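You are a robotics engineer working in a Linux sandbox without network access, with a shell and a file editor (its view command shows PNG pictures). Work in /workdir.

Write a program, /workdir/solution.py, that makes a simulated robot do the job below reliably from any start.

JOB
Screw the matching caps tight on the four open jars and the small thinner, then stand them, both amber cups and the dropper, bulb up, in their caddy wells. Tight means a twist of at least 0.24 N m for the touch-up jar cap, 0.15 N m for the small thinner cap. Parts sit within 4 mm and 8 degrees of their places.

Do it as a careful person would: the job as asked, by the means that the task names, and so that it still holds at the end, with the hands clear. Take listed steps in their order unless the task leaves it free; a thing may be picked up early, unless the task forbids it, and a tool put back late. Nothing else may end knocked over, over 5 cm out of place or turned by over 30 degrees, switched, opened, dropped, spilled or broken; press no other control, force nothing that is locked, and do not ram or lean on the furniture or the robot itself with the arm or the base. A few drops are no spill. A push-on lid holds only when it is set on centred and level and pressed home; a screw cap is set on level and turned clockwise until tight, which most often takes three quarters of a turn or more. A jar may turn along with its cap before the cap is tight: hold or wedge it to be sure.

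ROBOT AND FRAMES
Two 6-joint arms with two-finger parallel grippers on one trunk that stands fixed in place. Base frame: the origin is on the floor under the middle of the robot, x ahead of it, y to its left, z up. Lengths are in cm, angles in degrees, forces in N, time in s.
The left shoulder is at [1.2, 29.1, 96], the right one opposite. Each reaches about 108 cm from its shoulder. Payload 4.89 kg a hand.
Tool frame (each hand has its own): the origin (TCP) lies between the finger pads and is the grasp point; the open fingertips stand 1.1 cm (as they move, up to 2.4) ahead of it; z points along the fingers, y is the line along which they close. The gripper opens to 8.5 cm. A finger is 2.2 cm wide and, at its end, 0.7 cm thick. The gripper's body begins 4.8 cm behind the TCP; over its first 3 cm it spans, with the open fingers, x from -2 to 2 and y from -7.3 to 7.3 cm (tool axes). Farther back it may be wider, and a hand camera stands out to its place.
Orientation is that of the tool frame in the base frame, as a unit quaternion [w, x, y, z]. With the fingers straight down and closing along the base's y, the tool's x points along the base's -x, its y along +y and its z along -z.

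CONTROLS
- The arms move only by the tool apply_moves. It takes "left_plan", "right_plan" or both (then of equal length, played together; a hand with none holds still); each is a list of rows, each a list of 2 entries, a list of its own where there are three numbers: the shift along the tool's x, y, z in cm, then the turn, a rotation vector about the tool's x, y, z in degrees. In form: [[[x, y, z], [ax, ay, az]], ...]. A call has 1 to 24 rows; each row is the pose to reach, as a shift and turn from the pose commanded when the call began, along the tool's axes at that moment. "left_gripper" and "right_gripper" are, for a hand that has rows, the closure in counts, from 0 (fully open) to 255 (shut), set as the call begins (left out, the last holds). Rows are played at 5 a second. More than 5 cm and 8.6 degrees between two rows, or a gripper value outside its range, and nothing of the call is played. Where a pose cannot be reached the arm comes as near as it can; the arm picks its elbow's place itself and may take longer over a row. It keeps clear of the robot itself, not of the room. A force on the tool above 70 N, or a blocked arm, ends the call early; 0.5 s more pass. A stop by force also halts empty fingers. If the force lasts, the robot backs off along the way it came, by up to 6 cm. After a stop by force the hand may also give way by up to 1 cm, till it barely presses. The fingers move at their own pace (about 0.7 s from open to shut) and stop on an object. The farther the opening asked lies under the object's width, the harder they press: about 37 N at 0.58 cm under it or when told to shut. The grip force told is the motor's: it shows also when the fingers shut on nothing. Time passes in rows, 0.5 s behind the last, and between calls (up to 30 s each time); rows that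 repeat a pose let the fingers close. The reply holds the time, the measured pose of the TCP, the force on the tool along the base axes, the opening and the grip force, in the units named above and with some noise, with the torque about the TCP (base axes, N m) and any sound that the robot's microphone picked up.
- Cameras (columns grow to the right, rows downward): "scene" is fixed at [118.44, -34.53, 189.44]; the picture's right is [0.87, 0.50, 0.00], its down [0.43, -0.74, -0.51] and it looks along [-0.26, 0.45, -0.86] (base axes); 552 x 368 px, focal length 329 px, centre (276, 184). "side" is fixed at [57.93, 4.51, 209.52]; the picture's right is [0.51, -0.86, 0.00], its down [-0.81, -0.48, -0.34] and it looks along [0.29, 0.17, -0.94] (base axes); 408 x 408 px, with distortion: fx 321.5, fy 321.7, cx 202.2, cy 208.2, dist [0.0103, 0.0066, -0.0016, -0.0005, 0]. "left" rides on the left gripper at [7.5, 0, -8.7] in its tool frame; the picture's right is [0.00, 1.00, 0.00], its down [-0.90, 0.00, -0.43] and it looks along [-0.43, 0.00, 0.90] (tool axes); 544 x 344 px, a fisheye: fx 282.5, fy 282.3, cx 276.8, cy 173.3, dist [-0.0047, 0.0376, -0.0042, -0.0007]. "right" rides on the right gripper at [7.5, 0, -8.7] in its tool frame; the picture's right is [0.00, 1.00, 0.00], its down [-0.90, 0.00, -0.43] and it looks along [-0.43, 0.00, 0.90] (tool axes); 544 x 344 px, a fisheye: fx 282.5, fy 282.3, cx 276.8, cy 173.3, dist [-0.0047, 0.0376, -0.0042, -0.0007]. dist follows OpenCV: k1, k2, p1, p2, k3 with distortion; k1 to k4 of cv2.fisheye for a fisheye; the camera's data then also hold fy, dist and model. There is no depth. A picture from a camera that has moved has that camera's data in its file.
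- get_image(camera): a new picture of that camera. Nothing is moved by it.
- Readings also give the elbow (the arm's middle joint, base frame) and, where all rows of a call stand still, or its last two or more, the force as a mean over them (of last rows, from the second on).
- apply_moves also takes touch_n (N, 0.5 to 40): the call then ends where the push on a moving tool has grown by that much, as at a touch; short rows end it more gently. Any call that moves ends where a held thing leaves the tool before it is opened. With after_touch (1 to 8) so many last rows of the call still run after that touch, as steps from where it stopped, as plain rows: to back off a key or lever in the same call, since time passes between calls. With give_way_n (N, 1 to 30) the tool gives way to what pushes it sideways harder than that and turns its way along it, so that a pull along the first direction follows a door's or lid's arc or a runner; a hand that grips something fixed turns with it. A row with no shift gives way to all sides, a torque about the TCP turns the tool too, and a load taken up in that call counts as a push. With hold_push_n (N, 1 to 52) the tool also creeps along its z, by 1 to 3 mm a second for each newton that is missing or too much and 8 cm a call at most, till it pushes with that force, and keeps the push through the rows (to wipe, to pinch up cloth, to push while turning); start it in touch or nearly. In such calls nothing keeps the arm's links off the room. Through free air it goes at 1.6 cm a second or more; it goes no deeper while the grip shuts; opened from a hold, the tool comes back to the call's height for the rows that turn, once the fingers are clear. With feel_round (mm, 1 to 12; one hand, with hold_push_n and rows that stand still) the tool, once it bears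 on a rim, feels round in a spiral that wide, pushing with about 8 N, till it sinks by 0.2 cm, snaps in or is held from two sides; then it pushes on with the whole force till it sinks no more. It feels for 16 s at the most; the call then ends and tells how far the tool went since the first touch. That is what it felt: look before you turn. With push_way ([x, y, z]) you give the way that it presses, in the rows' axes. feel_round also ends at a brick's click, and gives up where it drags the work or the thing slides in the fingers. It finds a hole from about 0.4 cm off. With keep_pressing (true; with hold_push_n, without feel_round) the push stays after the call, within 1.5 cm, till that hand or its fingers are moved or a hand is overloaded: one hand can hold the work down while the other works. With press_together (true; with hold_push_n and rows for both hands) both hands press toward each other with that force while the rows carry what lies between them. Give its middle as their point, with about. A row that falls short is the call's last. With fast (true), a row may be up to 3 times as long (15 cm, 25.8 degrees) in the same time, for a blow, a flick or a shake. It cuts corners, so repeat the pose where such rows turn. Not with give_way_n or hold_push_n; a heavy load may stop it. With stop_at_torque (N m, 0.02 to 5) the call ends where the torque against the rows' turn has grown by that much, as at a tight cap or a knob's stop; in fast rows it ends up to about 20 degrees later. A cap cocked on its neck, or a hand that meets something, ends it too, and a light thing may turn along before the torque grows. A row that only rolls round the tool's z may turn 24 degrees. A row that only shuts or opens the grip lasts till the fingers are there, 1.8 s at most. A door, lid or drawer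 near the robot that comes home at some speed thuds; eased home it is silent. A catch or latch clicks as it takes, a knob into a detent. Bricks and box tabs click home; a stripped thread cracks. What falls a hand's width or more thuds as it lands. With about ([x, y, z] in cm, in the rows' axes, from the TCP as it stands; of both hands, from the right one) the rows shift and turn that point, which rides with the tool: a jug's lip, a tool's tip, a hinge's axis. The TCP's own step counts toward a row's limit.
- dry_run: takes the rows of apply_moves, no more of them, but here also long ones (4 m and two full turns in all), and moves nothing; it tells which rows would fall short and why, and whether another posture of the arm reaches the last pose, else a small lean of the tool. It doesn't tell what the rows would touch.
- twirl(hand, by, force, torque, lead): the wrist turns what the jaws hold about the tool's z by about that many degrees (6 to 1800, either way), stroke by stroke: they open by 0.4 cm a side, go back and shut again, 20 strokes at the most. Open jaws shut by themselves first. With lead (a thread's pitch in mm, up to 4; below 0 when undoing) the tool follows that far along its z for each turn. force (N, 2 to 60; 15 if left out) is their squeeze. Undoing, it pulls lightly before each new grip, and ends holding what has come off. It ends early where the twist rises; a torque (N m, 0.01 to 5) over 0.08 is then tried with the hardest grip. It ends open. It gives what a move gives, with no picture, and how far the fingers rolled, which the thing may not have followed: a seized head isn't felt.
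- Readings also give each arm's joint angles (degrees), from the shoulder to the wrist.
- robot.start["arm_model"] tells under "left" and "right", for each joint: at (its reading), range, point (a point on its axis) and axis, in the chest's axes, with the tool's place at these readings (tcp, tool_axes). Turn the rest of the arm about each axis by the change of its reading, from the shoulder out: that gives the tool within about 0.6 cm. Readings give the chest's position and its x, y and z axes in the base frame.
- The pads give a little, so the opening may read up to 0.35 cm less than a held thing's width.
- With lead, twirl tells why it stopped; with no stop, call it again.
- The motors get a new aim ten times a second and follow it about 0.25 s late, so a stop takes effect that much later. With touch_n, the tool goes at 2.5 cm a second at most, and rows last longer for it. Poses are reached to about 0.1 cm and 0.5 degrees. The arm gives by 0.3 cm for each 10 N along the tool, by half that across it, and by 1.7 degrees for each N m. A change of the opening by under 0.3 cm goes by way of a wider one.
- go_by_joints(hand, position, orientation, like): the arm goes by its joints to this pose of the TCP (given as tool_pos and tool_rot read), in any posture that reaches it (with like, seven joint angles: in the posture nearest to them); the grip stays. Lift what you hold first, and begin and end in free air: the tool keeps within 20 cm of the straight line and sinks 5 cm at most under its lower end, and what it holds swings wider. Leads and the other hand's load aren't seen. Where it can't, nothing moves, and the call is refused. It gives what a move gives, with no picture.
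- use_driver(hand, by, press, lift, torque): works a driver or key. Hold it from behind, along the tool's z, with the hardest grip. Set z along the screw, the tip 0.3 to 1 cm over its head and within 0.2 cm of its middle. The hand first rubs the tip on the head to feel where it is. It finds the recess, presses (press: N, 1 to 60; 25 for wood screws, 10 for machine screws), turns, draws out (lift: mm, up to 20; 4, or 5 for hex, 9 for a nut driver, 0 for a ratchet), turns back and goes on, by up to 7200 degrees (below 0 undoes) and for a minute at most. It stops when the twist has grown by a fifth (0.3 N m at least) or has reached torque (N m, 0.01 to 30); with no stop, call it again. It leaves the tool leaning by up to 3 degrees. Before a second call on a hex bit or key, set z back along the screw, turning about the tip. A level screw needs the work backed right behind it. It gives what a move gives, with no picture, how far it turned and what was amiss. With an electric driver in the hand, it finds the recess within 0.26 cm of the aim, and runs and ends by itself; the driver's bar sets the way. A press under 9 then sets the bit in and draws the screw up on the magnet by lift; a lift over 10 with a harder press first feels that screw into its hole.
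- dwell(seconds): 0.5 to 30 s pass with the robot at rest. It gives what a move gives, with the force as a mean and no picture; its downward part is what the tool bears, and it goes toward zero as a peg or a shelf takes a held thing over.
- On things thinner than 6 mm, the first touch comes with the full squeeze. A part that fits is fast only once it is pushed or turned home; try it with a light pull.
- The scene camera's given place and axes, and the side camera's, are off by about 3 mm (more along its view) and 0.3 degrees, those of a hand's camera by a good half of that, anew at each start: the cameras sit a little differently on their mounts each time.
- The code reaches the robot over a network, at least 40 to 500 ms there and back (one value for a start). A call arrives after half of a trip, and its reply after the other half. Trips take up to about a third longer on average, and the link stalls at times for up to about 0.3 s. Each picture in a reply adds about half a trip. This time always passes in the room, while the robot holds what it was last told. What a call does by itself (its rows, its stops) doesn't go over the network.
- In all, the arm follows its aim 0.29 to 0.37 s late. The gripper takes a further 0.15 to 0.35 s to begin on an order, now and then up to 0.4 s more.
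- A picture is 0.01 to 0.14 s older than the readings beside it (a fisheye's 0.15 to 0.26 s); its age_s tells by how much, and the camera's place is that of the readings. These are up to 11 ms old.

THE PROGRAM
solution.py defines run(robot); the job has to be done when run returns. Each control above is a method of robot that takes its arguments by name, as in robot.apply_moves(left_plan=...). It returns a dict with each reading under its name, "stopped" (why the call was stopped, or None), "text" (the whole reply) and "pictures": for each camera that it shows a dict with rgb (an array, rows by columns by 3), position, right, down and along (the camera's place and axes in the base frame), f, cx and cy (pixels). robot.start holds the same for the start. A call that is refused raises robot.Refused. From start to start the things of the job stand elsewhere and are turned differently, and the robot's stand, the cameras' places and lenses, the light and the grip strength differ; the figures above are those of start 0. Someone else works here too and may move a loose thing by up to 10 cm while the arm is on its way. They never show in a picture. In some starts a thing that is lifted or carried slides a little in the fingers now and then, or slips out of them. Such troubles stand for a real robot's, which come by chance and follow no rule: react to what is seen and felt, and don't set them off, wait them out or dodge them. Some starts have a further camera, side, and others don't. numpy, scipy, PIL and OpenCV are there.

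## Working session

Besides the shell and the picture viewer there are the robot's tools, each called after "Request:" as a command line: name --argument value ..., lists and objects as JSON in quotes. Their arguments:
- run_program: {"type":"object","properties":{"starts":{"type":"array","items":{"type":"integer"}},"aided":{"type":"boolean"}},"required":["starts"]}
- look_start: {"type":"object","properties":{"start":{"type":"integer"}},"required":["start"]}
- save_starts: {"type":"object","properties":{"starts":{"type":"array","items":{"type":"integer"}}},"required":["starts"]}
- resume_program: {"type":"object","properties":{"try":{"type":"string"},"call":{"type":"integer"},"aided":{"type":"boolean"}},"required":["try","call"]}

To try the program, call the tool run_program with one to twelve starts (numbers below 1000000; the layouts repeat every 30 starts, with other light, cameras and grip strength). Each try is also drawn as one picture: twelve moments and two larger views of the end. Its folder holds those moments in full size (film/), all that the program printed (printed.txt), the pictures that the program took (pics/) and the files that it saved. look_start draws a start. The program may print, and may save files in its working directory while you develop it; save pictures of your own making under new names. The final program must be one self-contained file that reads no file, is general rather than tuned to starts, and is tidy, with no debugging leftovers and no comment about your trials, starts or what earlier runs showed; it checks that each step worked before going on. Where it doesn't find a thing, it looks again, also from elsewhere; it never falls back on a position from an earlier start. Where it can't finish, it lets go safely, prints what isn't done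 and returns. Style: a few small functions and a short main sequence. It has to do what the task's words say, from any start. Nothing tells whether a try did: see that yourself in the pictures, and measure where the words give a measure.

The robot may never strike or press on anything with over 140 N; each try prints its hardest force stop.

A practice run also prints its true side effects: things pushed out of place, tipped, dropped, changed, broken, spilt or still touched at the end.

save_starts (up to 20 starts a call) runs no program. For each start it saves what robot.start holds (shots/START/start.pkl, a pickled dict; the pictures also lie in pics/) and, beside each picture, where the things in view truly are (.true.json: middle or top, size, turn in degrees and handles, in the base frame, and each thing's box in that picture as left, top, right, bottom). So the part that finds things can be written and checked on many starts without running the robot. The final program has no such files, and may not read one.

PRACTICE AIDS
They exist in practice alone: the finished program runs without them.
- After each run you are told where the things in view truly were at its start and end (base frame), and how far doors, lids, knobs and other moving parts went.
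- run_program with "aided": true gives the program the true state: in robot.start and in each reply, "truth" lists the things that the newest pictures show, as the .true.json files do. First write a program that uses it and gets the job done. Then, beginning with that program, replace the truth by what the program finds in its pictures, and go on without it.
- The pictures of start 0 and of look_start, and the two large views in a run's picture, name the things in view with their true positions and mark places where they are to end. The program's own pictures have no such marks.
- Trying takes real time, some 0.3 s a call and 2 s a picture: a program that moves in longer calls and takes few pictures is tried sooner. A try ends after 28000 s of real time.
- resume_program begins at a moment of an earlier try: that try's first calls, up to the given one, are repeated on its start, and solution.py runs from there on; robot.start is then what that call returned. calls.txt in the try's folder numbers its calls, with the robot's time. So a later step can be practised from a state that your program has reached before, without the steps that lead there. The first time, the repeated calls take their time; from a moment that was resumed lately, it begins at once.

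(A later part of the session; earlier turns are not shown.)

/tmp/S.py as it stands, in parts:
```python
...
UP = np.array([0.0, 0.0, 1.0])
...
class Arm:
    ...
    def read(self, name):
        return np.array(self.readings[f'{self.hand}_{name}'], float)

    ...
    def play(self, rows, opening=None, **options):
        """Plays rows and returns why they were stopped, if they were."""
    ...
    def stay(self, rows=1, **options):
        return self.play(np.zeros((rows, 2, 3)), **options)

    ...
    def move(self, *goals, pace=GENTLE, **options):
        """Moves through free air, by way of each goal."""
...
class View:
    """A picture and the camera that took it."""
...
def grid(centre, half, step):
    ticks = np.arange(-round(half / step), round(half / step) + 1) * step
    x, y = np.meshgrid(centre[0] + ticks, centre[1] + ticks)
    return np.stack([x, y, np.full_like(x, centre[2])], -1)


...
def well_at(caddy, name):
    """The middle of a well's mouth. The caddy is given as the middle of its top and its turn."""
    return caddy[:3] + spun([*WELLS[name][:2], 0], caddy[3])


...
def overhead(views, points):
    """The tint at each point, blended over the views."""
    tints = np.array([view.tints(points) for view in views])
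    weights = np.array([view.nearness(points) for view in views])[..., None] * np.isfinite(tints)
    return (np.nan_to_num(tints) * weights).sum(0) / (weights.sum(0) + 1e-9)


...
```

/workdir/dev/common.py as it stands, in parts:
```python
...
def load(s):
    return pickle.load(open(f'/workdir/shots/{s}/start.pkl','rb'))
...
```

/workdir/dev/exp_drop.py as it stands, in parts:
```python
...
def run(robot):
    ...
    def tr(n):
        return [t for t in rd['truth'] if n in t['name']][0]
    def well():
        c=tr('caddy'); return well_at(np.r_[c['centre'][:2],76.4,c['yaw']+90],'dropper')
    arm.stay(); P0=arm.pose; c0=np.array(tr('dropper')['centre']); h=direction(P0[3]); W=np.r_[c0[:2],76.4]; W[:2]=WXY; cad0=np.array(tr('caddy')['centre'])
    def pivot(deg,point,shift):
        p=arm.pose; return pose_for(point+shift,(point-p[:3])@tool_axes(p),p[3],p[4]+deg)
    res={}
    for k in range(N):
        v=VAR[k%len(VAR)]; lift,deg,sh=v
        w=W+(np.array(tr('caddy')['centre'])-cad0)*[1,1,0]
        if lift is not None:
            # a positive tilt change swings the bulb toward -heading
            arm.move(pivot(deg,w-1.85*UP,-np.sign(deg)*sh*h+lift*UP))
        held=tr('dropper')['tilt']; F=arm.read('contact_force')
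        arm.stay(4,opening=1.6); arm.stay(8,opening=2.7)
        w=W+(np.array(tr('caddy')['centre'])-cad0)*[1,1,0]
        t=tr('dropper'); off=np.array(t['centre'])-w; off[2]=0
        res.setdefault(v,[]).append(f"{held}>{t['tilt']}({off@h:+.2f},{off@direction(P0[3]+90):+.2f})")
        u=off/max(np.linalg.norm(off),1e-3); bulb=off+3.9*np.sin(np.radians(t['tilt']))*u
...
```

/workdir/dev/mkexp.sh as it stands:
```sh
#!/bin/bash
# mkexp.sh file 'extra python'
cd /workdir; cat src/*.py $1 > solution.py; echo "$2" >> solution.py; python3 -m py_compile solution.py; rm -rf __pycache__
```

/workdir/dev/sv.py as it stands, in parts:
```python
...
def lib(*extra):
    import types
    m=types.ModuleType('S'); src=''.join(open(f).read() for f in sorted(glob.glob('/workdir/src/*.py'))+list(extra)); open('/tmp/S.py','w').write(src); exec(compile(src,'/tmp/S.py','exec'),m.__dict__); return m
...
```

```bash
cd /workdir; cat > dev/drop.py <<'E'
import sys,glob,re
for d in sorted(glob.glob('runs/%s_start*'%sys.argv[1])):
    L=open(d+'/log.txt').read().split('\n')
    i=[k for k,l in enumerate(L) if l.startswith('>> home_in') and 'dropper' in l]
    if not i: continue
    print(d, L[i[-1]][:150])
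    for l in L[i[-1]+1:i[-1]+60]:
        if l.startswith('SHOT'): break
        m=re.search(r'\(dropper \[([^\]]*)\] (\S+) (\S+)\)',l)
        if l.startswith('t'):
            print('   ',re.search(r'^t\S+ \S (.*?) p\[',l).group(1),re.search(r'p\[[^\]]*\] F\[[^\]]*\]',l).group(0),m and (m.group(1),m.group(3)))
        else: print('   ',l[:60])
E
python3 dev/drop.py 013 | grep -v "touch_n\|fast" | cut -c1-170 | head -150
```

```text
runs/013_start10 >> home_in ('dropper', 'right tilt 43 head 17 cost 1.4', array([83.22, -4.12, 76.48]), array([5.6 , 0.  , 8.84]))
     n6 p[81.42 -4.67 86.55 17.38 42.74] F[-0.1, -0.1, 0.0] ('83.3 -4.1 81.6', '1')
    hold_push_n=4 n4 p[81.41 -4.71 85.88 17.35 42.87] F[0.0, -0.9, 0.9] ('83.4 -4.1 80.9', '1')
    hold_push_n=4 n4 p[81.38 -4.73 85.32 17.38 42.74] F[0.6, -0.7, 0.2] ('83.3 -4.1 80.4', '1')
    hold_push_n=4 n4 p[81.4  -4.76 84.86 17.39 42.88] F[-0.8, -0.4, 4.1] ('83.3 -4.2 79.9', '1')
    << dab sunk 1.90 at [83.22 -4.15 74.57] lever [ 0.44 -0.09] 
    << home_in home cpu0.0
     open=1.6 n4 p[81.4  -4.76 84.65 17.39 42.88] F[0.0, -0.6, 0.4] ('83.6 -4.1 79.9', '4')
     open=2.7 n1 p[81.4  -4.76 84.65 17.39 42.88] F[-0.4, -0.4, 0.7] ('83.6 -4.1 79.9', '4')
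     n3 p[81.41 -4.74 90.65 17.39 42.88] F[0.3, 0.7, 0.2] ('83.6 -4.1 79.9', '4')
runs/013_start11 >> home_in ('dropper', 'left tilt 52 head -19 cost 1.7', array([88.45, -0.34, 76.45]), array([ 6.65, -0.  ,  7.89]))
     n6 p[ 86.39   0.38  86.31 -18.96  52.  ] F[0.5, 0.8, 0.5] ('88.4 -0.4 81.4', '1')
    hold_push_n=4 n4 p[ 86.43   0.44  86.04 -18.89  51.88] F[0.8, 1.6, 1.2] ('88.4 -0.3 81.1', '1')
    hold_push_n=4 n4 p[ 86.43   0.4   85.81 -19.    51.87] F[0.6, 0.7, 0.1] ('88.5 -0.3 80.8', '1')
    hold_push_n=4 n4 p[ 86.38   0.39  85.24 -19.    51.87] F[1.3, 1.7, 0.0] ('88.4 -0.3 80.3', '0')
    hold_push_n=4 n4 p[ 86.37   0.39  84.89 -18.94  51.89] F[0.7, 0.4, 1.3] ('88.4 -0.3 79.9', '0')
    hold_push_n=4 n4 p[ 86.37   0.39  84.89 -18.94  51.89] F[0.6, 1.5, 3.5] ('88.4 -0.3 79.9', '0')
    << dab sunk 1.66 at [88.38 -0.25 74.79] lever [-0.31 -2.83] 
    << home_in home cpu0.1
     open=1.6 n4 p[ 86.38   0.4   84.7  -18.94  51.89] F[-0.7, -0.1, -0.2] ('88.4 -0.2 79.9', '1')
     open=2.7 n1 p[ 86.38   0.4   84.7  -18.94  51.89] F[-0.9, 0.3, 0.8] ('88.4 -0.2 79.9', '1')
     n3 p[ 86.38   0.39  90.62 -18.95  51.79] F[-0.3, -0.5, -0.3] ('88.4 -0.2 79.9', '1')
runs/013_start12 >> home_in ('dropper', 'left tilt 52 head -14 cost 2.4', array([81.66,  9.59, 76.53]), array([ 6.75, -0.  ,  7.85]))
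     n6 p[ 79.79  10.13  86.42 -13.83  51.94] F[0.1, 0.5, -1.3] ('81.8 9.6 81.5', '1')
    hold_push_n=4 n4 p[ 79.74  10.14  85.81 -13.82  51.78] F[-0.6, 0.3, 0.2] ('81.8 9.6 80.9', '1')
    hold_push_n=4 n4 p[ 79.75  10.14  85.11 -13.98  51.94] F[-0.3, -0.3, -0.5] ('81.8 9.6 80.2', '2')
    hold_push_n=4 n4 p[ 79.75  10.12  84.77 -13.88  52.2 ] F[-1.1, -0.2, 5.9] ('81.8 9.6 79.9', '2')
    << dab sunk 1.90 at [81.77  9.69 74.63] lever [-0.3   0.43] 
    << home_in home cpu0.0
     open=1.6 n4 p[ 79.74  10.13  84.78 -13.88  52.2 ] F[0.9, 0.0, -0.4] ('81.8 9.6 79.9', '2')
     open=2.7 n1 p[ 79.74  10.13  84.78 -13.88  52.2 ] F[0.8, 0.4, 0.5] ('81.8 9.6 79.9', '2')
     n3 p[ 79.76  10.2   90.43 -13.76  51.86] F[-0.7, 0.2, 0.4] ('81.8 9.6 79.9', '2')
runs/013_start14 >> home_in ('dropper', 'left tilt 43 head -20 cost 1.4', array([83.57, -0.85, 76.47]), array([5.58, 0.  , 8.79]))
     n6 p[ 81.77  -0.19  86.4  -20.54  43.16] F[0.6, 0.4, -0.2] ('83.6 -0.9 81.4', '1')
    hold_push_n=4 n4 p[ 81.81  -0.19  85.72 -20.49  43.24] F[0.0, 0.3, -0.6] ('83.6 -0.9 80.8', '1')
    hold_push_n=4 n4 p[ 81.82  -0.18  85.04 -20.54  43.16] F[-0.2, -0.6, 0.0] ('83.7 -0.9 80.1', '1')
    hold_push_n=4 n4 p[ 81.8   -0.18  84.87 -20.58  43.43] F[-0.5, 0.4, 5.5] ('83.6 -0.9 79.9', '1')
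    << dab sunk 1.83 at [83.66 -0.88 74.65] lever [-1.3  -0.05] 
    << home_in home cpu0.0
     open=1.6 n4 p[ 81.81  -0.18  84.88 -20.53  43.26] F[-0.5, -1.1, -0.1] ('83.6 -0.9 79.9', '1')
     open=2.7 n1 p[ 81.81  -0.19  84.88 -20.53  43.26] F[-0.8, -0.5, -0.6] ('83.6 -0.9 79.9', '1')
     n3 p[ 81.83  -0.2   90.57 -20.59  42.72] F[-0.3, 0.2, 0.9] ('83.6 -0.9 79.9', '1')
runs/013_start15 >> home_in ('dropper', 'right tilt 43 head 22 cost 1.6', array([87.78,  4.79, 76.36]), array([5.55, 0.  , 8.75]))
     n6 p[85.92  4.1  86.34 21.69 42.89] F[0.0, 0.3, -0.2] ('87.7 4.8 81.4', '0')
    hold_push_n=4 n4 p[85.97  4.1  85.62 21.79 42.99] F[0.9, -0.2, 0.3] ('87.7 4.8 80.7', '0')
    hold_push_n=4 n4 p[85.98  4.1  84.99 21.69 42.89] F[-0.3, -0.3, 0.3] ('87.7 4.8 80.1', '0')
    hold_push_n=4 n4 p[85.99  4.11 84.85 21.69 43.14] F[-1.3, -0.2, 4.4] ('87.7 4.8 79.9', '0')
    << dab sunk 1.69 at [87.79  4.82 74.67] lever [ 1.21 -0.7 ] 
    << home_in home cpu0.0
     open=1.6 n4 p[86.    4.11 84.86 21.68 43.  ] F[-0.4, -1.3, -1.0] ('87.7 4.8 79.9', '0')
     open=2.7 n1 p[86.    4.11 84.85 21.68 43.  ] F[0.6, 0.2, -0.4] ('87.7 4.8 79.9', '0')
     n3 p[85.92  4.09 90.5  21.68 43.  ] F[-0.2, 0.1, -0.3] ('87.7 4.8 79.9', '0')
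runs/013_start16 >> home_in ('dropper', 'left tilt 52 head -31 cost 2.6', array([62.94, -7.86, 76.57]), array([ 6.63, -0.  ,  7.87]))
     n6 p[ 61.1   -6.72  86.32 -30.6   52.02] F[-0.3, 0.0, 0.3] ('63.0 -8.0 81.5', '1')
    hold_push_n=4 n4 p[ 61.08  -6.72  85.72 -30.39  52.08] F[0.7, 1.1, 0.5] ('63.0 -7.9 80.9', '1')
    hold_push_n=4 n4 p[ 61.09  -6.74  85.38 -30.39  52.08] F[0.6, 1.2, 0.5] ('63.0 -8.0 80.6', '1')
    hold_push_n=4 n4 p[ 61.1   -6.73  84.75 -30.43  52.11] F[0.0, 0.6, -0.3] ('63.0 -7.9 80.0', '1')
    hold_push_n=4 n4 p[ 61.08  -6.71  84.7  -30.5   52.28] F[-0.8, 0.7, 4.1] ('63.0 -7.9 79.9', '1')
    << dab sunk 1.94 at [62.95 -7.82 74.64] lever [ 0.58 -0.86] 
    << home_in home cpu0.0
     open=1.6 n4 p[ 61.07  -6.7   84.7  -30.5   52.28] F[0.3, -1.0, 0.0] ('63.0 -7.9 79.9', '1')
     open=2.7 n1 p[ 61.08  -6.7   84.71 -30.5   52.28] F[-0.5, 0.8, -0.1] ('63.0 -7.9 79.9', '1')
     n3 p[ 61.11  -6.8   90.42 -30.54  52.03] F[-0.1, 0.2, 0.6] ('63.0 -7.9 79.9', '1')
runs/013_start17 >> home_in ('dropper', 'right tilt 52 head 12 cost 2.5', array([ 86.56, -10.46,  76.34]), array([ 6.68, -0.  ,  7.83]))
     n6 p[ 84.55 -10.95  86.15  12.83  52.42] F[-1.1, 0.7, -0.2] ('86.5 -10.4 81.4', '1')
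    hold_push_n=4 n4 p[ 84.56 -10.92  85.48  12.83  52.42] F[-0.1, 0.1, 0.6] ('86.5 -10.4 80.7', '1')
    hold_push_n=4 n4 p[ 84.54 -10.94  84.81  12.83  52.42] F[-0.2, 0.4, 0.4] ('86.5 -10.4 80.1', '1')
    hold_push_n=4 n4 p[ 84.57 -10.95  84.69  12.78  52.43] F[1.5, 0.1, 3.1] ('86.5 -10.5 79.9', '1')
    << dab sunk 1.74 at [ 86.64 -10.44  74.62] lever [-1.46 -0.5
    << home_in home cpu0.0
     open=1.6 n4 p[ 84.47 -10.88  84.47  12.78  52.43] F[-0.2, 0.2, -0.4] ('86.5 -10.5 79.9', '1')
     open=2.7 n1 p[ 84.47 -10.87  84.49  12.74  52.04] F[0.5, 0.4, 0.5] ('86.5 -10.5 79.9', '1')
     n3 p[ 84.49 -10.89  90.42  12.73  51.89] F[-0.1, -0.3, -0.5] ('86.5 -10.5 79.9', '1')
runs/013_start2 >> home_in ('dropper', 'left tilt 43 head -12 cost 1.4', array([84.75, 11.18, 76.42]), array([5.51, 0.  , 8.77]))
     n6 p[ 82.79  11.54  86.28 -12.23  43.15] F[0.2, -1.0, 0.4] ('84.7 11.2 81.4', '1')
    hold_push_n=4 n4 p[ 82.78  11.53  85.56 -12.23  43.15] F[0.0, -0.9, 0.0] ('84.7 11.2 80.7', '1')
    hold_push_n=4 n4 p[ 82.79  11.53  84.92 -12.23  43.15] F[0.1, -0.6, -0.6] ('84.7 11.2 80.1', '1')
    hold_push_n=4 n4 p[ 82.77  11.53  84.77 -12.24  43.29] F[-0.7, 0.1, 5.5] ('84.7 11.2 79.9', '1')
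    << dab sunk 1.82 at [84.74 11.16 74.61] lever [-1.4   0.19] 
    << home_in home cpu0.0
     open=1.6 n4 p[ 82.79  11.53  84.78 -12.24  43.19] F[-0.6, -0.5, -0.4] ('84.8 11.2 79.9', '0')
     open=2.7 n1 p[ 82.79  11.53  84.78 -12.24  43.19] F[0.6, 0.4, -0.5] ('84.8 11.5 79.9', '3')
     n3 p[ 82.79  11.56  90.62 -12.17  43.02] F[0.5, 0.5, 0.0] ('84.8 11.5 79.9', '3')
runs/013_start5 >> home_in ('dropper', 'right tilt 43 head 14 cost 1.4', array([80.83, -9.91, 76.48]), array([5.49, 0.  , 8.79]))
     n6 p[ 78.93 -10.29  86.41  13.73  43.05] F[-0.4, 0.3, -0.1] ('80.9 -9.8 81.3', '1')
    hold_push_n=4 n4 p[ 78.89 -10.3   85.76  13.73  43.05] F[0.5, -0.3, 0.0] ('80.9 -9.8 80.7', '1')
    hold_push_n=4 n4 p[ 78.87 -10.31  85.1   13.73  43.05] F[0.4, -0.3, 0.2] ('80.9 -9.8 80.0', '1')
    hold_push_n=4 n4 p[ 78.88 -10.31  85.03  13.74  43.2 ] F[0.6, 0.3, 2.9] ('80.9 -9.8 79.9', '0')
    << dab sunk 1.63 at [80.83 -9.77 74.86] lever [-1.63 -1.59] 
    << home_in home cpu0.0
     open=1.6 n4 p[ 78.89 -10.31  84.82  13.74  43.2 ] F[0.1, 0.1, 0.1] ('80.9 -9.9 79.9', '0')
     open=2.7 n1 p[ 78.89 -10.31  84.82  13.74  43.2 ] F[0.5, 0.6, -0.2] ('80.8 -10.1 79.9', '3')
     n3 p[ 79.05 -10.35  90.82  13.67  43.35] F[0.8, 0.0, -0.3] ('80.8 -10.1 79.9', '3')
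runs/013_start6 >> home_in ('dropper', 'left tilt 52 head -16 cost 2.5', array([86.62,  4.52, 76.59]), array([ 6.67, -0.  ,  7.89]))
     n6 p[ 84.61   5.15  86.57 -16.04  51.97] F[-0.1, -0.5, 3.6] ('86.8 4.4 81.7', '2')
    << dab sunk 0.13 at [86.64  4.59 76.46] lever [-1.2   3.07] 
     n6 p[ 84.59   4.98  86.37 -16.57  51.77] F[0.2, 0.2, 0.0] ('86.7 4.4 81.3', '2')
    hold_push_n=4 n4 p[ 84.54   4.98  85.83 -16.36  51.78] F[0.4, 1.2, -0.1] ('86.6 4.4 80.8', '2')
    hold_push_n=4 n4 p[ 84.52   5.02  85.29 -16.5   51.93] F[-0.5, 1.3, 0.5] ('86.6 4.4 80.2', '2')
    hold_push_n=4 n4 p[ 84.51   4.98  84.97 -16.4   52.15] F[-0.6, 1.0, 5.5] ('86.6 4.4 79.9', '2')
    << dab sunk 1.73 at [86.56  4.37 74.87] lever [0.32 0.41] cp
    << home_in home cpu0.0
     open=1.6 n4 p[ 84.48   4.99  84.98 -16.46  52.32] F[-0.4, -0.7, 0.2] ('86.9 4.4 79.9', '5')
     open=2.7 n1 p[ 84.48   4.99  84.98 -16.46  52.32] F[0.5, -0.6, 0.5] ('86.9 4.4 79.9', '5')
     n3 p[ 84.48   4.85  90.86 -16.51  51.79] F[0.1, -0.3, 1.2] ('86.9 4.4 79.9', '5')
runs/013_start7 >> home_in ('dropper', 'right tilt 52 head 14 cost 2.6', array([91.64, -7.15, 76.49]), array([ 6.66, -0.  ,  7.93]))
     n6 p[89.51 -7.71 86.57 13.87 52.27] F[1.1, -0.3, -0.3] ('91.7 -7.2 81.6', '1')
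    hold_push_n=4 n4 p[89.53 -7.65 86.04 13.92 52.13] F[-2.0, 0.8, 2.0] ('91.7 -7.1 81.1', '1')
    << dab sunk 0.58 at [91.62 -7.09 75.91] lever [ 1.54 -0.61] 
     n6 p[89.67 -7.83 86.67 13.46 52.43] F[-0.8, -1.6, 3.0] ('91.8 -7.4 81.7', '1')
    << dab sunk -0.05 at [91.84 -7.35 76.55] lever [1.86 5.25] c
     n6 p[89.25 -7.72 86.21 14.03 51.88] F[1.3, 0.5, 2.1] ('91.4 -7.2 81.2', '0')
    << dab sunk 0.46 at [91.31 -7.21 76.02] lever [-0.75  3.74] 
     n6 p[89.66 -7.45 86.37 14.09 51.61] F[-0.2, 1.1, -1.0] ('91.7 -6.9 81.4', '1')
    hold_push_n=4 n4 p[89.63 -7.45 85.94 13.93 51.45] F[-1.5, 0.4, 2.1] ('91.7 -6.9 81.0', '1')
    << dab sunk 0.73 at [91.62 -6.99 75.74] lever [-1.85 -2.88] 
     n6 p[89.48 -7.85 86.41 13.6  51.99] F[0.0, 0.3, 0.6] ('91.6 -7.3 81.4', '1')
    hold_push_n=4 n4 p[89.47 -7.84 85.99 13.71 52.17] F[-0.4, 2.7, 1.4] ('91.6 -7.2 81.0', '1')
    hold_push_n=4 n4 p[89.46 -7.81 85.75 13.77 52.05] F[0.2, 1.5, 0.5] ('91.6 -7.2 80.8', '1')
    hold_push_n=4 n4 p[89.48 -7.82 85.34 13.66 52.12] F[0.3, 0.6, 0.7] ('91.6 -7.2 80.4', '1')
    hold_push_n=4 n4 p[89.46 -7.86 84.88 13.62 52.29] F[0.0, 1.1, 3.9] ('91.6 -7.2 79.9', '1')
    << dab sunk 1.79 at [91.58 -7.28 74.71] lever [-1.61  0.14] 
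    << home_in home cpu0.1
     open=1.6 n4 p[89.46 -7.84 84.88 13.71 52.24] F[-0.1, -0.1, -0.8] ('91.5 -7.2 79.9', '0')
     open=2.7 n1 p[89.46 -7.84 84.89 13.71 52.24] F[-0.6, -0.6, -0.4] ('91.5 -6.9 79.9', '3')
     n3 p[89.38 -7.79 90.53 13.56 52.17] F[0.1, 0.3, 0.3] ('91.5 -7.2 79.9', '1')
runs/013_start8 >> home_in ('dropper', 'right tilt 43 head 16 cost 1.8', array([88.01, -5.33, 76.47]), array([5.61, 0.  , 8.89]))
     n6 p[86.17 -5.89 86.59 15.22 43.09] F[-1.1, -0.5, 0.1] ('88.1 -5.4 81.4', '1')
    hold_push_n=4 n4 p[86.1  -5.87 86.07 15.33 42.88] F[-0.7, 2.1, 0.6] ('88.1 -5.3 80.8', '0')
    hold_push_n=4 n4 p[86.1  -5.85 85.48 15.2  42.94] F[-0.6, 1.0, 0.3] ('88.1 -5.3 80.3', '0')
    hold_push_n=4 n4 p[86.09 -5.87 85.15 15.2  43.05] F[-0.8, 0.8, 5.5] ('88.0 -5.3 79.9', '0')
    << dab sunk 1.65 at [88.   -5.41 74.82] lever [-0.23 -2.15] 
    << home_in home cpu0.0
     open=1.6 n4 p[86.1  -5.87 85.15 15.2  43.05] F[-0.3, -0.8, 0.2] ('88.0 -5.3 79.9', '0')
     open=2.7 n1 p[86.1  -5.87 85.15 15.2  43.05] F[0.2, -0.1, -0.6] ('88.0 -5.3 79.9', '0')
     n3 p[86.1  -5.96 90.87 15.11 42.85] F[0.3, -0.2, -1.1] ('88.0 -5.3 79.9', '0')
```

```bash
cd /workdir; dev/mkexp.sh dev/exp_drop.py 'WXY=(83.26,-4.2); N=36; VAR=[(0.1,0.01,0.0),(0.25,0.01,0.0),(None,0,0)]'; grep -n "hold_push_n" runs/013_start10/calls.txt | sed -n '1,400p' | awk -F: '$1>420 && $1<432' | cut -c1-200
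```

```text
(no output)
```

Request:
resume_program --try "013_start10" --call 427 --aided true

```text
start 10: the program ran to its end; ended at 1550 s after 449 calls; force stops 0; side effects: cp dropper is still touched; picture: runs/015_start10/film.png
truly, at the start (base frame, cm): paint caddy middle [80.1, 4.0, 75.2], turned -87.0 degrees; touch-up jar middle [73.8, 20.5, 76.4], turned -52.0 degrees; touch-up jar middle [73.0, 33.9, 76.4], turned -74.0 degrees; touch-up jar middle [82.5, 29.6, 76.4], turned -21.0 degrees; touch-up jar middle [73.9, 27.6, 76.4], turned 30.0 degrees; small thinner bottle middle [81.6, 20.8, 78.8], turned 8.0 degrees; amber measuring cup middle [83.3, -18.4, 75.9], turned 147.0 degrees; amber measuring cup middle [82.9, -25.8, 75.9], turned -111.0 degrees; paint dropper middle [68.5, 3.2, 74.5], turned -5.0 degrees; touch-up jar cap middle [67.6, -6.1, 74.8], turned -34.0 degrees; touch-up jar cap middle [68.7, -25.9, 74.8], turned 24.0 degrees; touch-up jar cap middle [76.3, -18.8, 74.8], turned -102.0 degrees; touch-up jar cap middle [74.8, -28.5, 74.8], turned 77.0 degrees; small thinner cap middle [70.4, -12.6, 74.8], turned 51.0 degrees; left model wing middle [93.2, -17.0, 74.7], turned -90.0 degrees
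truly, at the end (base frame, cm): paint caddy middle [80.0, 4.0, 75.2], turned -87.0 degrees; touch-up jar middle [71.1, 19.3, 76.4], turned 97.0 degrees; touch-up jar middle [73.2, 33.8, 76.4], turned 68.0 degrees; touch-up jar middle [69.7, -7.9, 76.4], turned 145.0 degrees; touch-up jar middle [74.1, 27.7, 76.4], turned 170.0 degrees; small thinner bottle middle [81.8, 20.6, 78.8], turned 151.0 degrees; amber measuring cup middle [82.9, 0.1, 76.5], turned 129.0 degrees; amber measuring cup middle [82.9, 5.5, 76.5], turned -44.0 degrees; paint dropper middle [83.3, -4.3, 79.9], turned 40.0 degrees; touch-up jar cap middle [71.1, 19.3, 78.3], turned 162.0 degrees; touch-up jar cap middle [73.2, 33.8, 78.4], turned -76.0 degrees; touch-up jar cap middle [69.7, -7.9, 78.3], turned 129.0 degrees; touch-up jar cap middle [74.1, 27.7, 78.4], turned -62.0 degrees; small thinner cap middle [81.8, 20.6, 83.1], turned -68.0 degrees; left model wing middle [93.2, -17.0, 74.7], turned -90.0 degrees; art brush middle [94.0, 12.0, 74.5], turned -82.0 degrees
truly, parts that move: kitchen scale tare button slides from 0 (shut) to 2 (open) mm: -0 at the start, -0 to -0 on the way, -0 at the end
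(0.1, 0.01, 0.0) 1>4(+0.35,-0.01) 2>4(-0.28,-0.02) 0>3(+0.23,-0.07) 1>1(-0.06,+0.02) 0>0(+0.01,-0.11) 1>0(+0.13,-0.04) 0>4(-0.25,+0.08) 1>1(+0.04,-0.01) 1>5(-0.37,+0.01) 2>1(+0.01,-0.11) 1>0(+0.01,-0.11) 1>0(+0.10,-0.14)
(0.25, 0.01, 0.0) 1>3(-0.15,-0.27) 0>3(+0.23,-0.07) 1>1(+0.04,-0.01) 1>0(-0.06,+0.02) 1>4(+0.32,-0.10) 1>3(-0.15,+0.05) 1>4(+0.03,+0.30) 0>0(+0.04,-0.01) 1>2(-0.15,+0.05) 1>1(-0.06,+0.02) 1>1(-0.06,+0.02) 1>4(-0.05,-0.30)
(None, 0, 0) 1>1(+0.04,-0.01) 0>0(+0.04,-0.01) 1>4(-0.15,-0.27) 0>0(+0.04,-0.01) 1>1(+0.04,-0.01) 1>1(+0.07,+0.08) 1>0(+0.10,-0.14) 0>0(+0.04,-0.01) 1>5(+0.03,+0.30) 1>4(-0.22,+0.17) 0>2(-0.09,-0.08) 0>0(+0.04,-0.01)
{'name': 'paint caddy', 'centre': [80.0, 4.0, 75.2], 'size': [20.4, 11.6, 2.4], 'yaw': -87.0, 'tilt': 0, 'foot_top_z': [74.0, 76.4]} [80.1  4.  75.2]
```

```bash
cd /workdir; python3 - <<'E'
s=open('dev/exp_drop.py').read()
old=s[s.index("        v=VAR[k%len(VAR)]"):s.index("        w=W+(np.array(tr('caddy')['centre'])-cad0)*[1,1,0]\n        t=tr('dropper'); off")]
new='''        v=VAR[k%len(VAR)]; deg,amp=v
        w=W+(np.array(tr('caddy')['centre'])-cad0)*[1,1,0]
        arm.move(pivot(deg,w,np.sign(-deg)*0.05*h+0.1*UP))
        held=tr('dropper')['tilt']
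        arm.stay(4,opening=1.6)
        if amp: arm.play([[[0,amp*s,0],[0,0,0]] for s in (.5,1,1,0,-1,-1,0,1,1,0,-1,-1,0,1,1)])
        arm.stay(8,opening=2.7)
'''
open('dev/exp_drop2.py','w').write(s.replace(old,new))
E
dev/mkexp.sh dev/exp_drop2.py 'WXY=(83.26,-4.2); N=42; VAR=[(2,0),(-2,0),(2,0.55),(-2,0.55),(2,0.7),(-2,0.7)]'
```

```text
(no output)
```

Request:
resume_program --try "013_start10" --call 427 --aided true

```text
start 10: the program ran to its end; ended at 1820 s after 595 calls; force stops 0; side effects: cp dropper is still touched; picture: runs/016_start10/film.png
truly, at the start (base frame, cm): paint caddy middle [80.1, 4.0, 75.2], turned -87.0 degrees; touch-up jar middle [73.8, 20.5, 76.4], turned -52.0 degrees; touch-up jar middle [73.0, 33.9, 76.4], turned -74.0 degrees; touch-up jar middle [82.5, 29.6, 76.4], turned -21.0 degrees; touch-up jar middle [73.9, 27.6, 76.4], turned 30.0 degrees; small thinner bottle middle [81.6, 20.8, 78.8], turned 8.0 degrees; amber measuring cup middle [83.3, -18.4, 75.9], turned 147.0 degrees; amber measuring cup middle [82.9, -25.8, 75.9], turned -111.0 degrees; paint dropper middle [68.5, 3.2, 74.5], turned -5.0 degrees; touch-up jar cap middle [67.6, -6.1, 74.8], turned -34.0 degrees; touch-up jar cap middle [68.7, -25.9, 74.8], turned 24.0 degrees; touch-up jar cap middle [76.3, -18.8, 74.8], turned -102.0 degrees; touch-up jar cap middle [74.8, -28.5, 74.8], turned 77.0 degrees; small thinner cap middle [70.4, -12.6, 74.8], turned 51.0 degrees; left model wing middle [93.2, -17.0, 74.7], turned -90.0 degrees
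truly, at the end (base frame, cm): paint caddy middle [80.1, 4.0, 75.2], turned -87.0 degrees; touch-up jar middle [71.1, 19.3, 76.4], turned 97.0 degrees; touch-up jar middle [73.2, 33.8, 76.4], turned 68.0 degrees; touch-up jar middle [69.7, -7.9, 76.4], turned 145.0 degrees; touch-up jar middle [74.1, 27.7, 76.4], turned 170.0 degrees; small thinner bottle middle [81.8, 20.6, 78.8], turned 151.0 degrees; amber measuring cup middle [83.0, 0.1, 76.5], turned 129.0 degrees; amber measuring cup middle [82.9, 5.5, 76.5], turned -44.0 degrees; paint dropper middle [83.2, -4.1, 79.9], turned -19.0 degrees; touch-up jar cap middle [71.1, 19.3, 78.3], turned 162.0 degrees; touch-up jar cap middle [73.2, 33.8, 78.4], turned -76.0 degrees; touch-up jar cap middle [69.7, -7.9, 78.3], turned 129.0 degrees; touch-up jar cap middle [74.1, 27.7, 78.4], turned -62.0 degrees; small thinner cap middle [81.8, 20.6, 83.1], turned -68.0 degrees; left model wing middle [93.2, -17.0, 74.7], turned -90.0 degrees; art brush middle [94.0, 12.0, 74.5], turned -82.0 degrees
(2, 0) 2>0(+0.04,-0.01) 2>2(-0.18,-0.05) 2>5(-0.06,+0.33) 2>4(-0.28,-0.02) 2>2(-0.15,+0.05) 3>4(-0.31,-0.11) 2>7(-0.50,-0.05)
(-2, 0) 2>2(+0.26,+0.02) 2>6(+0.45,-0.04) 8>8(+0.46,-0.35) 1>3(+0.26,+0.02) 1>1(+0.13,-0.04) 1>10(+0.73,+0.19) 2>8(+0.60,+0.12)
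(2, 0.55) 3>4(-0.19,+0.27) 2>5(-0.19,+0.27) 3>4(-0.22,+0.17) 2>3(-0.09,+0.24) 3>7(-0.41,+0.23) 2>5(-0.19,+0.27) 3>4(-0.19,+0.27)
(-2, 0.55) 1>5(+0.41,+0.18) 2>3(+0.03,+0.30) 1>4(+0.32,+0.21) 2>9(+0.67,-0.00) 1>11(+0.80,+0.07) 2>11(+0.80,+0.07) 1>14(+0.92,+0.45)
(2, 0.7) 2>6(-0.13,+0.46) 3>11(-0.57,+0.39) 2>6(-0.31,+0.20) 2>4(-0.09,+0.24) 3>9(-0.47,+0.36) 2>11(-0.57,+0.39) 3>8(-0.35,+0.42)
(-2, 0.7) 2>11(+0.80,+0.07) 1>11(+0.80,+0.07) 2>10(+0.70,+0.10) 2>11(+0.74,-0.13) 1>6(+0.44,+0.28) 1>11(+0.80,+0.07) 2>11(+0.83,+0.16)
{'name': 'paint caddy', 'centre': [80.1, 4.0, 75.2], 'size': [20.4, 11.6, 2.4], 'yaw': -87.0, 'tilt': 0, 'foot_top_z': [74.0, 76.4]} [80.1  4.  75.2]
```

```bash
cd /workdir; cat dev/sv.py; cat dev/final.py; cat dev/sub.py; ls runs/013_start6 | tail -45 | tr '\n' ' '
```

```text
import pickle,glob,sys,time,numpy as np,cv2
np.set_printoptions(suppress=True,linewidth=200,precision=2)
def lib(*extra):
    import types
    m=types.ModuleType('S'); src=''.join(open(f).read() for f in sorted(glob.glob('/workdir/src/*.py'))+list(extra)); open('/tmp/S.py','w').write(src); exec(compile(src,'/tmp/S.py','exec'),m.__dict__); return m
def label(T):
    out={}; cnt={}
    for t in T:
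        n=t['name']; k=cnt[n]=cnt.get(n,-1)+1
        col=('black','silver','red','blue')
        name={'touch-up jar':lambda:col[k]+' jar','touch-up jar cap':lambda:col[k]+' cap','small thinner bottle':lambda:'thinner','small thinner cap':lambda:'thinner cap',
              'amber measuring cup':lambda:('first cup','second cup')[k],'paint dropper':lambda:'dropper','paint caddy':lambda:'caddy'}.get(n,lambda:n+str(k))()
        out[name]=t
    return out
def surveys(S,pat='009'):
    for d in sorted(glob.glob(f'/workdir/runs/{pat}_start*')):
        caddy,mounts=pickle.load(open(d+'/cal.pkl','rb')); st=pickle.load(open(d+'/start.pkl','rb'))
        sh=[pickle.load(open(f,'rb')) for f in sorted(glob.glob(d+'/shot_*survey.pkl'))]
        yield d.split('/')[-1],caddy,[S.View(s['pic'],mounts[s['cam']]) for s in sh],label(st['truth']),mounts
def surveys12(S,pat='012',first_only=True):
    """(name, caddy, views, labelled start truth, shots) for the surveys of full runs"""
    import re
    for d in sorted(glob.glob(f'/workdir/runs/{pat}_start*')):
        st=pickle.load(open(d+'/start.pkl','rb')); fs=sorted(glob.glob(d+'/shot_*.pkl')); groups=[]; cur=[]
        for i,f in enumerate(fs):
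            if 'look_around' in f: cur.append(f)
            if len(cur)==14: groups.append((cur,fs[min(i+1,len(fs)-1)])); cur=[]
        for k,(g,nxt) in enumerate(groups[:1] if first_only else groups):
            sh=[pickle.load(open(f,'rb')) for f in g]
            n=pickle.load(open(nxt,'rb'))
            mounts={s['cam']:s['mount'] for s in sh}
            caddy,mounts,_=S.calibrate({h:[S.View(s['pic']) for s in sh if s['cam']==h] for h in mounts},n['caddy'],mounts,[t[0] for t in sh[0]['things'] if t[0] in S.WELLS and not t[2]]) if k==0 else (sh[0]['caddy'],mounts,0)
            yield d.split('/')[-1]+f'#{k}',caddy,[S.View(s['pic'],mounts[s['cam']]) for s in sh],label(st['truth']) if st.get('truth') else None,sh
"""final.py pattern: offsets of the stowed things from their wells, from the last truth seen"""
import sys; sys.path.insert(0,'dev')
from sv import *
S=lib()
for d in sorted(glob.glob(f'runs/{sys.argv[1]}_start*')):
    T={}
    for f in sorted(glob.glob(d+'/shot_*.pkl'))[-14:]:
        s=pickle.load(open(f,'rb'))
        for t in s['truth'] or []: T[t['name'],tuple(np.round(t['centre'],0))]=t
    c=s['caddy']; cad=[t for t in T.values() if 'caddy' in t['name']][0]; out=[]
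    for n in S.WELLS:
        w=S.well_at(c,n); t=min((t for t in T.values() if 'cap' not in t['name'] and 'caddy' not in t['name']),key=lambda t:S.apart(t['centre'],w))
        out.append(f"{n[:4]} {S.apart(t['centre'],w):.2f}/{t.get('tilt')}")
    print(d[5:],'caddy',np.round(c[:2]-cad['centre'][:2],2),' '.join(out))
def sub(p,*pairs):
    p='/workdir/'+p; s=open(p).read()
    for a,b in pairs:
        assert s.count(a)==1,(p,a,s.count(a))
        s=s.replace(a,b)
    open(p,'w').write(s)
shot_039_look_around.pkl shot_040_look_around.pkl shot_041_look_around.pkl shot_042_look_around.pkl shot_043_look_around.pkl shot_044_look_again.pkl shot_045_stow.pkl shot_046_stow.pkl shot_047_look_again.pkl shot_048_stow.pkl shot_049_stow.pkl shot_050_look_again.pkl shot_051_stow.pkl shot_052_stow.pkl shot_053_look_again.pkl shot_054_stow.pkl shot_055_stow.pkl shot_056_look_again.pkl shot_057_stow.pkl shot_058_stow.pkl shot_059_look_again.pkl shot_060_stow.pkl shot_061_stow.pkl shot_062_look_again.pkl shot_063_stow.pkl shot_064_stow.pkl shot_065_look_again.pkl shot_066_stow.pkl shot_067_stow.pkl shot_068_look_around.pkl shot_069_look_around.pkl shot_070_look_around.pkl shot_071_look_around.pkl shot_072_look_around.pkl shot_073_look_around.pkl shot_074_look_around.pkl shot_075_look_around.pkl shot_076_look_around.pkl shot_077_look_around.pkl shot_078_look_around.pkl shot_079_look_around.pkl shot_080_look_around.pkl shot_081_look_around.pkl solution.py start.pkl 
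```

```bash
cd /workdir; cat > dev/bulb.py <<'E'
import sys; sys.path.insert(0,'dev')
from sv import *
S=lib()
def blob(views,place,H):
    P=S.grid(place+H*S.UP,2.5,0.06)
    r,g,b=np.moveaxis(S.overhead(views,P),-1,0)
    n,lab,st,_=cv2.connectedComponentsWithStats((r>0.85*(g+b)+0.05).astype(np.uint8))
    if n<2: return None,0
    k=1+st[1:,4].argmax()
    return (P[lab==k].mean(0)-place)[:2],st[k,4]*0.06**2
rows=[]
for d in sorted(glob.glob('runs/013_start*')):
    fs=sorted(glob.glob(d+'/shot_*.pkl')); sh=[pickle.load(open(f,'rb')) for f in fs]
    one=[s for f,s in zip(fs,sh) if 'stow' in f and any(t[0]=='dropper' and t[2] for t in s['things'])][0]
    last=sh[-14:]
    out=d[9:].ljust(9); ims=[]
    for ss in ([one],last):
        V=[S.View(s['pic'],s['mount']) for s in ss]; c=ss[0]['caddy']; fl=S.well_at(c,'dropper')-1.85*S.UP
        t=[t for s in ss for t in s['truth'] if 'dropper' in t['name']][-1]; off=np.array(t['centre'][:2])-fl[:2]
        tb=off+3.9*np.sin(np.radians(t['tilt']))*off/np.linalg.norm(off)
        out+=f" | tilt {t['tilt']} true {tb}"
        for H in (9.2,9.6):
            o,a=blob(V,fl,H); out+=f" {o} a{a:.1f}"
        P=S.grid(fl+9.4*S.UP,3,0.05); ims.append(np.clip(S.overhead(V,P)*190,0,255).astype(np.uint8))
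    print(out); rows.append(np.vstack(ims))
cv2.imwrite('/tmp/b.png',np.hstack(rows)[...,::-1])
E
python3 dev/bulb.py
```

```text
start10   | tilt 4 true [0.6  0.17] [0.54 0.2 ] a2.3 [0.41 0.17] a2.3 | tilt 5 true [0.77 0.17] [0.66 0.2 ] a2.1 [0.6  0.24] a2.0
start11   | tilt 1 true [-0.21  0.18] [-0.1   0.03] a2.5 [-0.28  0.09] a2.4 | tilt 0 true [-0.15  0.04] [-0.   -0.04] a2.1 [-0.06 -0.02] a2.0
start12   | tilt 2 true [0.26 0.07] [0.32 0.03] a1.9 [0.24 0.05] a1.9 | tilt 0 true [-0.17  0.13] [-0.21  0.16] a2.0 [-0.26  0.16] a2.0
start14   | tilt 1 true [-0.1   0.01] [-0.04  0.06] a2.2 [-0.18  0.11] a2.1 | tilt 0 true [-0.03 -0.1 ] [-0.03 -0.09] a2.1 [-0.1  -0.03] a2.0
start15   | tilt 0 true [-0.13  0.01] [-0.06  0.09] a2.6 [-0.23  0.02] a2.5 | tilt 0 true [-0.13  0.01] [-0.13  0.1 ] a2.2 [-0.2   0.16] a2.3
start16   | tilt 1 true [ 0.19 -0.07] [0.27 0.02] a1.9 [0.2  0.07] a1.8 | tilt 1 true [ 0.19 -0.07] [ 0.08 -0.04] a2.0 [ 0.11 -0.02] a1.9
start17   | tilt 1 true [-0.18 -0.  ] [-0.13 -0.03] a2.0 [-0.25 -0.06] a2.0 | tilt 0 true [-0.01  0.1 ] [-0.    0.02] a2.6 [-0.1  0.2] a2.4
start2    | tilt 3 true [0.13 0.45] [0.11 0.35] a1.9 [0.02 0.37] a1.9 | tilt 3 true [0.29 0.42] [0.13 0.58] a2.2 [0.12 0.59] a2.1
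start5    | tilt 3 true [-0.07 -0.44] [-0.03 -0.4 ] a1.8 [-0.12 -0.41] a1.7 | tilt 3 true [-0.06 -0.54] [-0.1 -0.6] a2.3 [-0.17 -0.46] a2.1
start6    | tilt 5 true [ 0.63 -0.19] [ 0.68 -0.19] a2.5 [ 0.52 -0.14] a2.5 | tilt 6 true [ 0.8  -0.18] [ 0.7  -0.24] a2.2 [ 0.7  -0.23] a2.1
start7    | tilt 1 true [-0.1  -0.09] [-0.03 -0.07] a2.5 [-0.23 -0.11] a2.4 | tilt 0 true [-0.05  0.06] [-0.02 -0.01] a2.1 [-0.07  0.03] a2.1
start8    | tilt 0 true [ 0.04 -0.  ] [ 0.08 -0.05] a2.2 [-0.08 -0.09] a2.2 | tilt 0 true [ 0.14 -0.1 ] [ 0.09 -0.17] a2.4 [ 0.02 -0.09] a2.2
```

View /tmp/b.png

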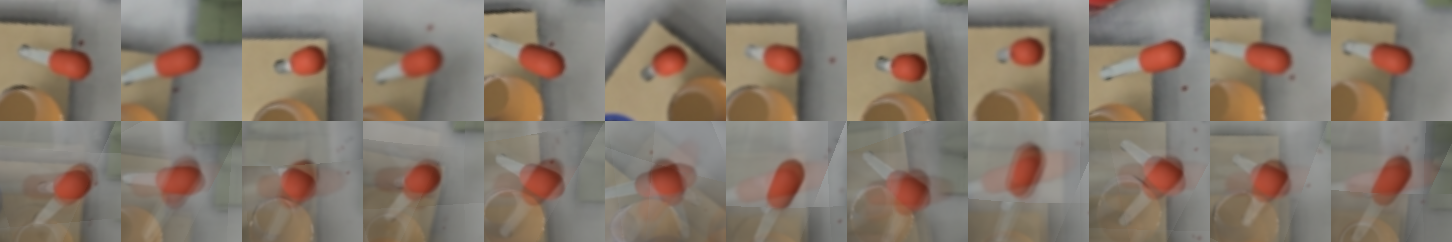

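```bash
cd /workdir; cat > dev/stats.py <<'E'
import sys,glob,re,numpy as np
np.set_printoptions(suppress=True,linewidth=200,precision=2)
def P(l):
    m=re.search(r'^t(\S+) (\S) (.*?) p\[([^\]]*)\] F\[([^\]]*)\] M\[([^\]]*)\] w(\S+) g(\S+)',l)
    return m and dict(t=float(m[1]),h=m[2],tag=m[3],p=np.array(m[4].split(),float),F=np.array(m[5].split(','),float),M=np.array(m[6].split(','),float),w=float(m[7]),g=float(m[8]))
if __name__=='__main__':
  D=[];LF=[];W={};SH=[];SF=[];HF=[]
  for d in sorted(glob.glob('runs/%s_start*'%sys.argv[1])):
    L=open(d+'/log.txt').read().split('\n'); inT=False; last=None; name=None; sd=None
    for l in L:
        if l.startswith('>> tighten'): inT=True; mx=0; name=l[11:]
        if l.startswith('<< turn_tight'): inT=False; LF.append(mx)
        if l.startswith('>> home_in'): name=l.split("'")[1]
        if l.startswith('>> set_down'): sd=float(re.findall(r'[-\d.]+',l.split('array')[1])[2])
        r=P(l)
        if not r: continue
        if 'hold_push_n=12' in r['tag']: D.append((last['p'][2]-r['p'][2],'thin' in name,r['M'][2]))
        if inT: mx=max(mx,np.hypot(*r['F'][:2]))
        if 'open=' in r['tag'] and r['tag'].endswith('n4') and last['g']>1:
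            W.setdefault(name.split()[-1],[]).append(last['w'])
            if sd: SH.append(last['p'][2]-sd); SF.append(last['F'][2]); sd=None
        last=r
  D=np.array(D); print('descent jar',np.sort(D[D[:,1]==0,0])); print('descent thinner',np.sort(D[D[:,1]==1,0]))
  print('lateral',np.sort(LF)); print({k:(min(v),max(v)) for k,v in W.items()}); print('setdown dz',np.percentile(SH,[0,10,50,90,100]),'F',np.percentile(SF,[0,10,50,90,100]))
E
python3 dev/stats.py '01[23]'; cat dev/slides.py; python3 dev/slides.py '01[23]' | cut -c1-200 | tail -20
```

```text
import sys,glob,re,numpy as np
for d in sorted(glob.glob(f'runs/{sys.argv[1]}_start*')):
    last=None; step=''
    for l in open(d+'/log.txt'):
        if l.startswith('>>'): step=l.strip()[:40] if l.startswith(('>> pick','>> tighten')) else step
        if not l.startswith('t'): continue
        m=re.search(r'rel\[([^\]]*)\]',l)
        if not m:
            if 'open=' in l and 'tighten' not in step or 'open=4.' in l: last=None
            continue
        r=np.array(m.group(1).split(),float)
        if last is not None and np.abs(r-last).max()>0.15 and 'hold_push_n=12' not in prev: print(d[5:],step,l.split('p[')[0],last,r,re.search(r' w[\d.]+ g[\d.]+',l).group(0))
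        last=r; prev=l
013_start12 >> pick_up ('black jar', 'left tilt 0 he t907.6 l hold_push_n=8 n4  [ 0.  -0.1  2.2] [0.  0.1 2.3]  w3.32 g25.8
013_start14 >> pick_up ('blue cap', 'left tilt 0 hea t388.1 l touch_n=4 n5  [-0.2 -0.   2.1] [-0.2  0.   1.9]  w3.37 g22.6
013_start14 >> tighten blue jar t424.2 l  n2  [-0.2  0.1  2. ] [-0.2 -0.1  2. ]  w3.37 g22.1
013_start15 >> pick_up ('thinner cap', 'left tilt 0  t102.4 l fast=True n4  [-0.1 -0.   2.2] [-0.1  0.1  2. ]  w3.02 g39.5
013_start15 >> tighten red jar t303.0 l touch_n=4 n5  [-0.2  0.   2. ] [-0. -0.  2.]  w3.36 g39.9
013_start16 >> tighten thinner t241.4 l stop_at_torque=0.08 n24  [ 0.1 -0.1  2.1] [0.1 0.1 2.2]  w3.04 g43.8
013_start16 >> tighten black jar t345.1 l touch_n=4 n4  [ 0.  -0.1  2.2] [0.  0.1 2.1]  w3.36 g43.8
013_start17 >> tighten thinner t622.4 l fast=True n10  [-0.   0.1  1.9] [-0.  -0.1  1.8]  w3.05 g31.7
013_start17 >> pick_up ('black jar', 'left tilt 0 he t910.8 l fast=True n4  [0.1 0.1 2. ] [ 0.1 -0.1  1.9]  w3.34 g31.6
013_start5 >> tighten black jar t135.7 l fast=True n9  [ 0.  -0.1  2. ] [0.1 0.1 2. ]  w3.3 g31.8
013_start5 >> pick_up ('blue cap', 'left tilt 0 hea t540.5 l hold_push_n=8 n4  [-0.   0.1  2.1] [ 0.  -0.1  2.1]  w3.33 g31.9
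013_start5 >> pick_up ('blue cap', 'left tilt 0 hea t544.3 l hold_push_n=12 n14  [ 0.  -0.1  2.1] [0.  0.1 2.1]  w3.33 g31.4
013_start5 >> pick_up ('blue jar', 'left tilt 0 hea t776.7 l hold_push_n=8 n4  [0.  0.1 2. ] [ 0.1 -0.1  2.1]  w3.32 g31.7
013_start5 >> pick_up ('silver jar', 'left tilt 0 h t856.2 l hold_push_n=8 n4  [0.1 0.  1.9] [0.2 0.  2.1]  w3.33 g31.8
013_start6 >> pick_up ('red cap', 'left tilt 0 head t102.5 l  n6  [ 0.1 -0.   2.3] [ 0.1 -0.   2.1]  w3.33 g38.4
013_start6 >> pick_up ('first cup', 'right tilt 15  t706.5 r fast=True n7  [ 0.5 -0.   3.3] [0.4 0.1 3.1]  w4.2 g5.8
013_start6 >> pick_up ('dropper', 'left tilt -36 he t800.6 l  n6  [ 2.4 -0.1  4.8] [2.6 0.  4.9]  w1.28 g37.8
013_start7 >> pick_up ('red cap', 'left tilt -30 he t94.3 l fast=True n24  [-0.5  0.   2.4] [-0.7 -0.   2.4]  w3.32 g37.6
013_start7 >> pick_up ('red cap', 'left tilt 0 head t133.5 l touch_n=4 n1  [ 0.  -0.1  2.1] [-0.   0.1  2. ]  w3.37 g38.0
013_start8 >> tighten silver jar t507.9 l touch_n=4 n5  [-0.2  0.1  2. ] [-0.2 -0.1  2. ]  w3.32 g34.8Traceback (most recent call last):
  File "/workdir/dev/stats.py", line 20, in <module>
    W.setdefault(name.split()[-1],[]).append(last['w'])
                 ^^^^^^^^^^
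AttributeError: 'NoneType' object has no attribute 'split'
```

```bash
cd /workdir; sed -i "s/if l.startswith('>> home_in'): name/if l.startswith(('>> home_in','>> pick_up')): name/" dev/stats.py; sed -i 's/>0.15 and/>0.25 and/' dev/slides.py; python3 dev/stats.py '01[23]'; python3 dev/slides.py '01[23]' | cut -c1-200 | tail
```

```text
descent jar [0.2  0.21 0.22 0.22 0.22 0.22 0.22 0.22 0.23 0.23 0.23 0.23 0.23 0.23 0.23 0.23 0.23 0.23 0.23 0.24 0.24 0.24 0.24 0.24 0.24 0.24 0.24 0.24 0.24 0.24 0.24 0.24 0.24 0.25 0.25 0.25 0.25 0.25 0.25
 0.25 0.25 0.25 0.25 0.25 0.25 0.25 0.25 0.25 0.26 0.26 0.26 0.26 0.26 0.26 0.26 0.26 0.26 0.26 0.26 0.27 0.27 0.27 0.27 0.27 0.28 0.28 0.28 0.28 0.28]
descent thinner [0.21 0.22 0.23 0.23 0.23 0.23 0.24 0.24 0.24 0.24 0.25 0.25 0.25 0.26 0.27 0.27 0.28 0.28]
lateral [1.   1.02 1.02 1.04 1.08 1.08 1.14 1.17 1.2  1.24 1.25 1.28 1.33 1.35 1.4  1.41 1.42 1.48 1.49 1.49 1.5  1.5  1.56 1.58 1.58 1.6  1.63 1.64 1.66 1.7  1.71 1.73 1.8  1.84 1.84 1.92 1.97 2.   2.
 2.02 2.06 2.06 2.06 2.11 2.12 2.15 2.19 2.21 2.22 2.25 2.28 2.33 2.33 2.34 2.39 2.41 2.42 2.42 2.46 2.47 2.48 2.48 2.48 2.5  2.51 2.6  2.6  2.67 2.72 2.76 2.78 2.8  2.81 2.82 2.85 2.89 3.14 3.18
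 3.2  3.26 3.26 3.32 3.38 3.44 3.63 3.97 4.08]
{'jar': (2.58, 3.38), 'thinner': (2.97, 3.05), 'cap': (2.98, 3.37), 'cup': (4.16, 4.29), 'dropper': (1.25, 1.3)}
setdown dz [-0.15 -0.13 -0.1   0.02  0.04] F [-0.5  -0.14  0.5   1.4   2.1 ]
013_start11 >> pick_up ('thinner cap', 'left tilt 0  t536.0 l fast=True n4  [ 0.1 -0.   2. ] [ 0.1 -0.   1.5]  w3.01 g38.5
```

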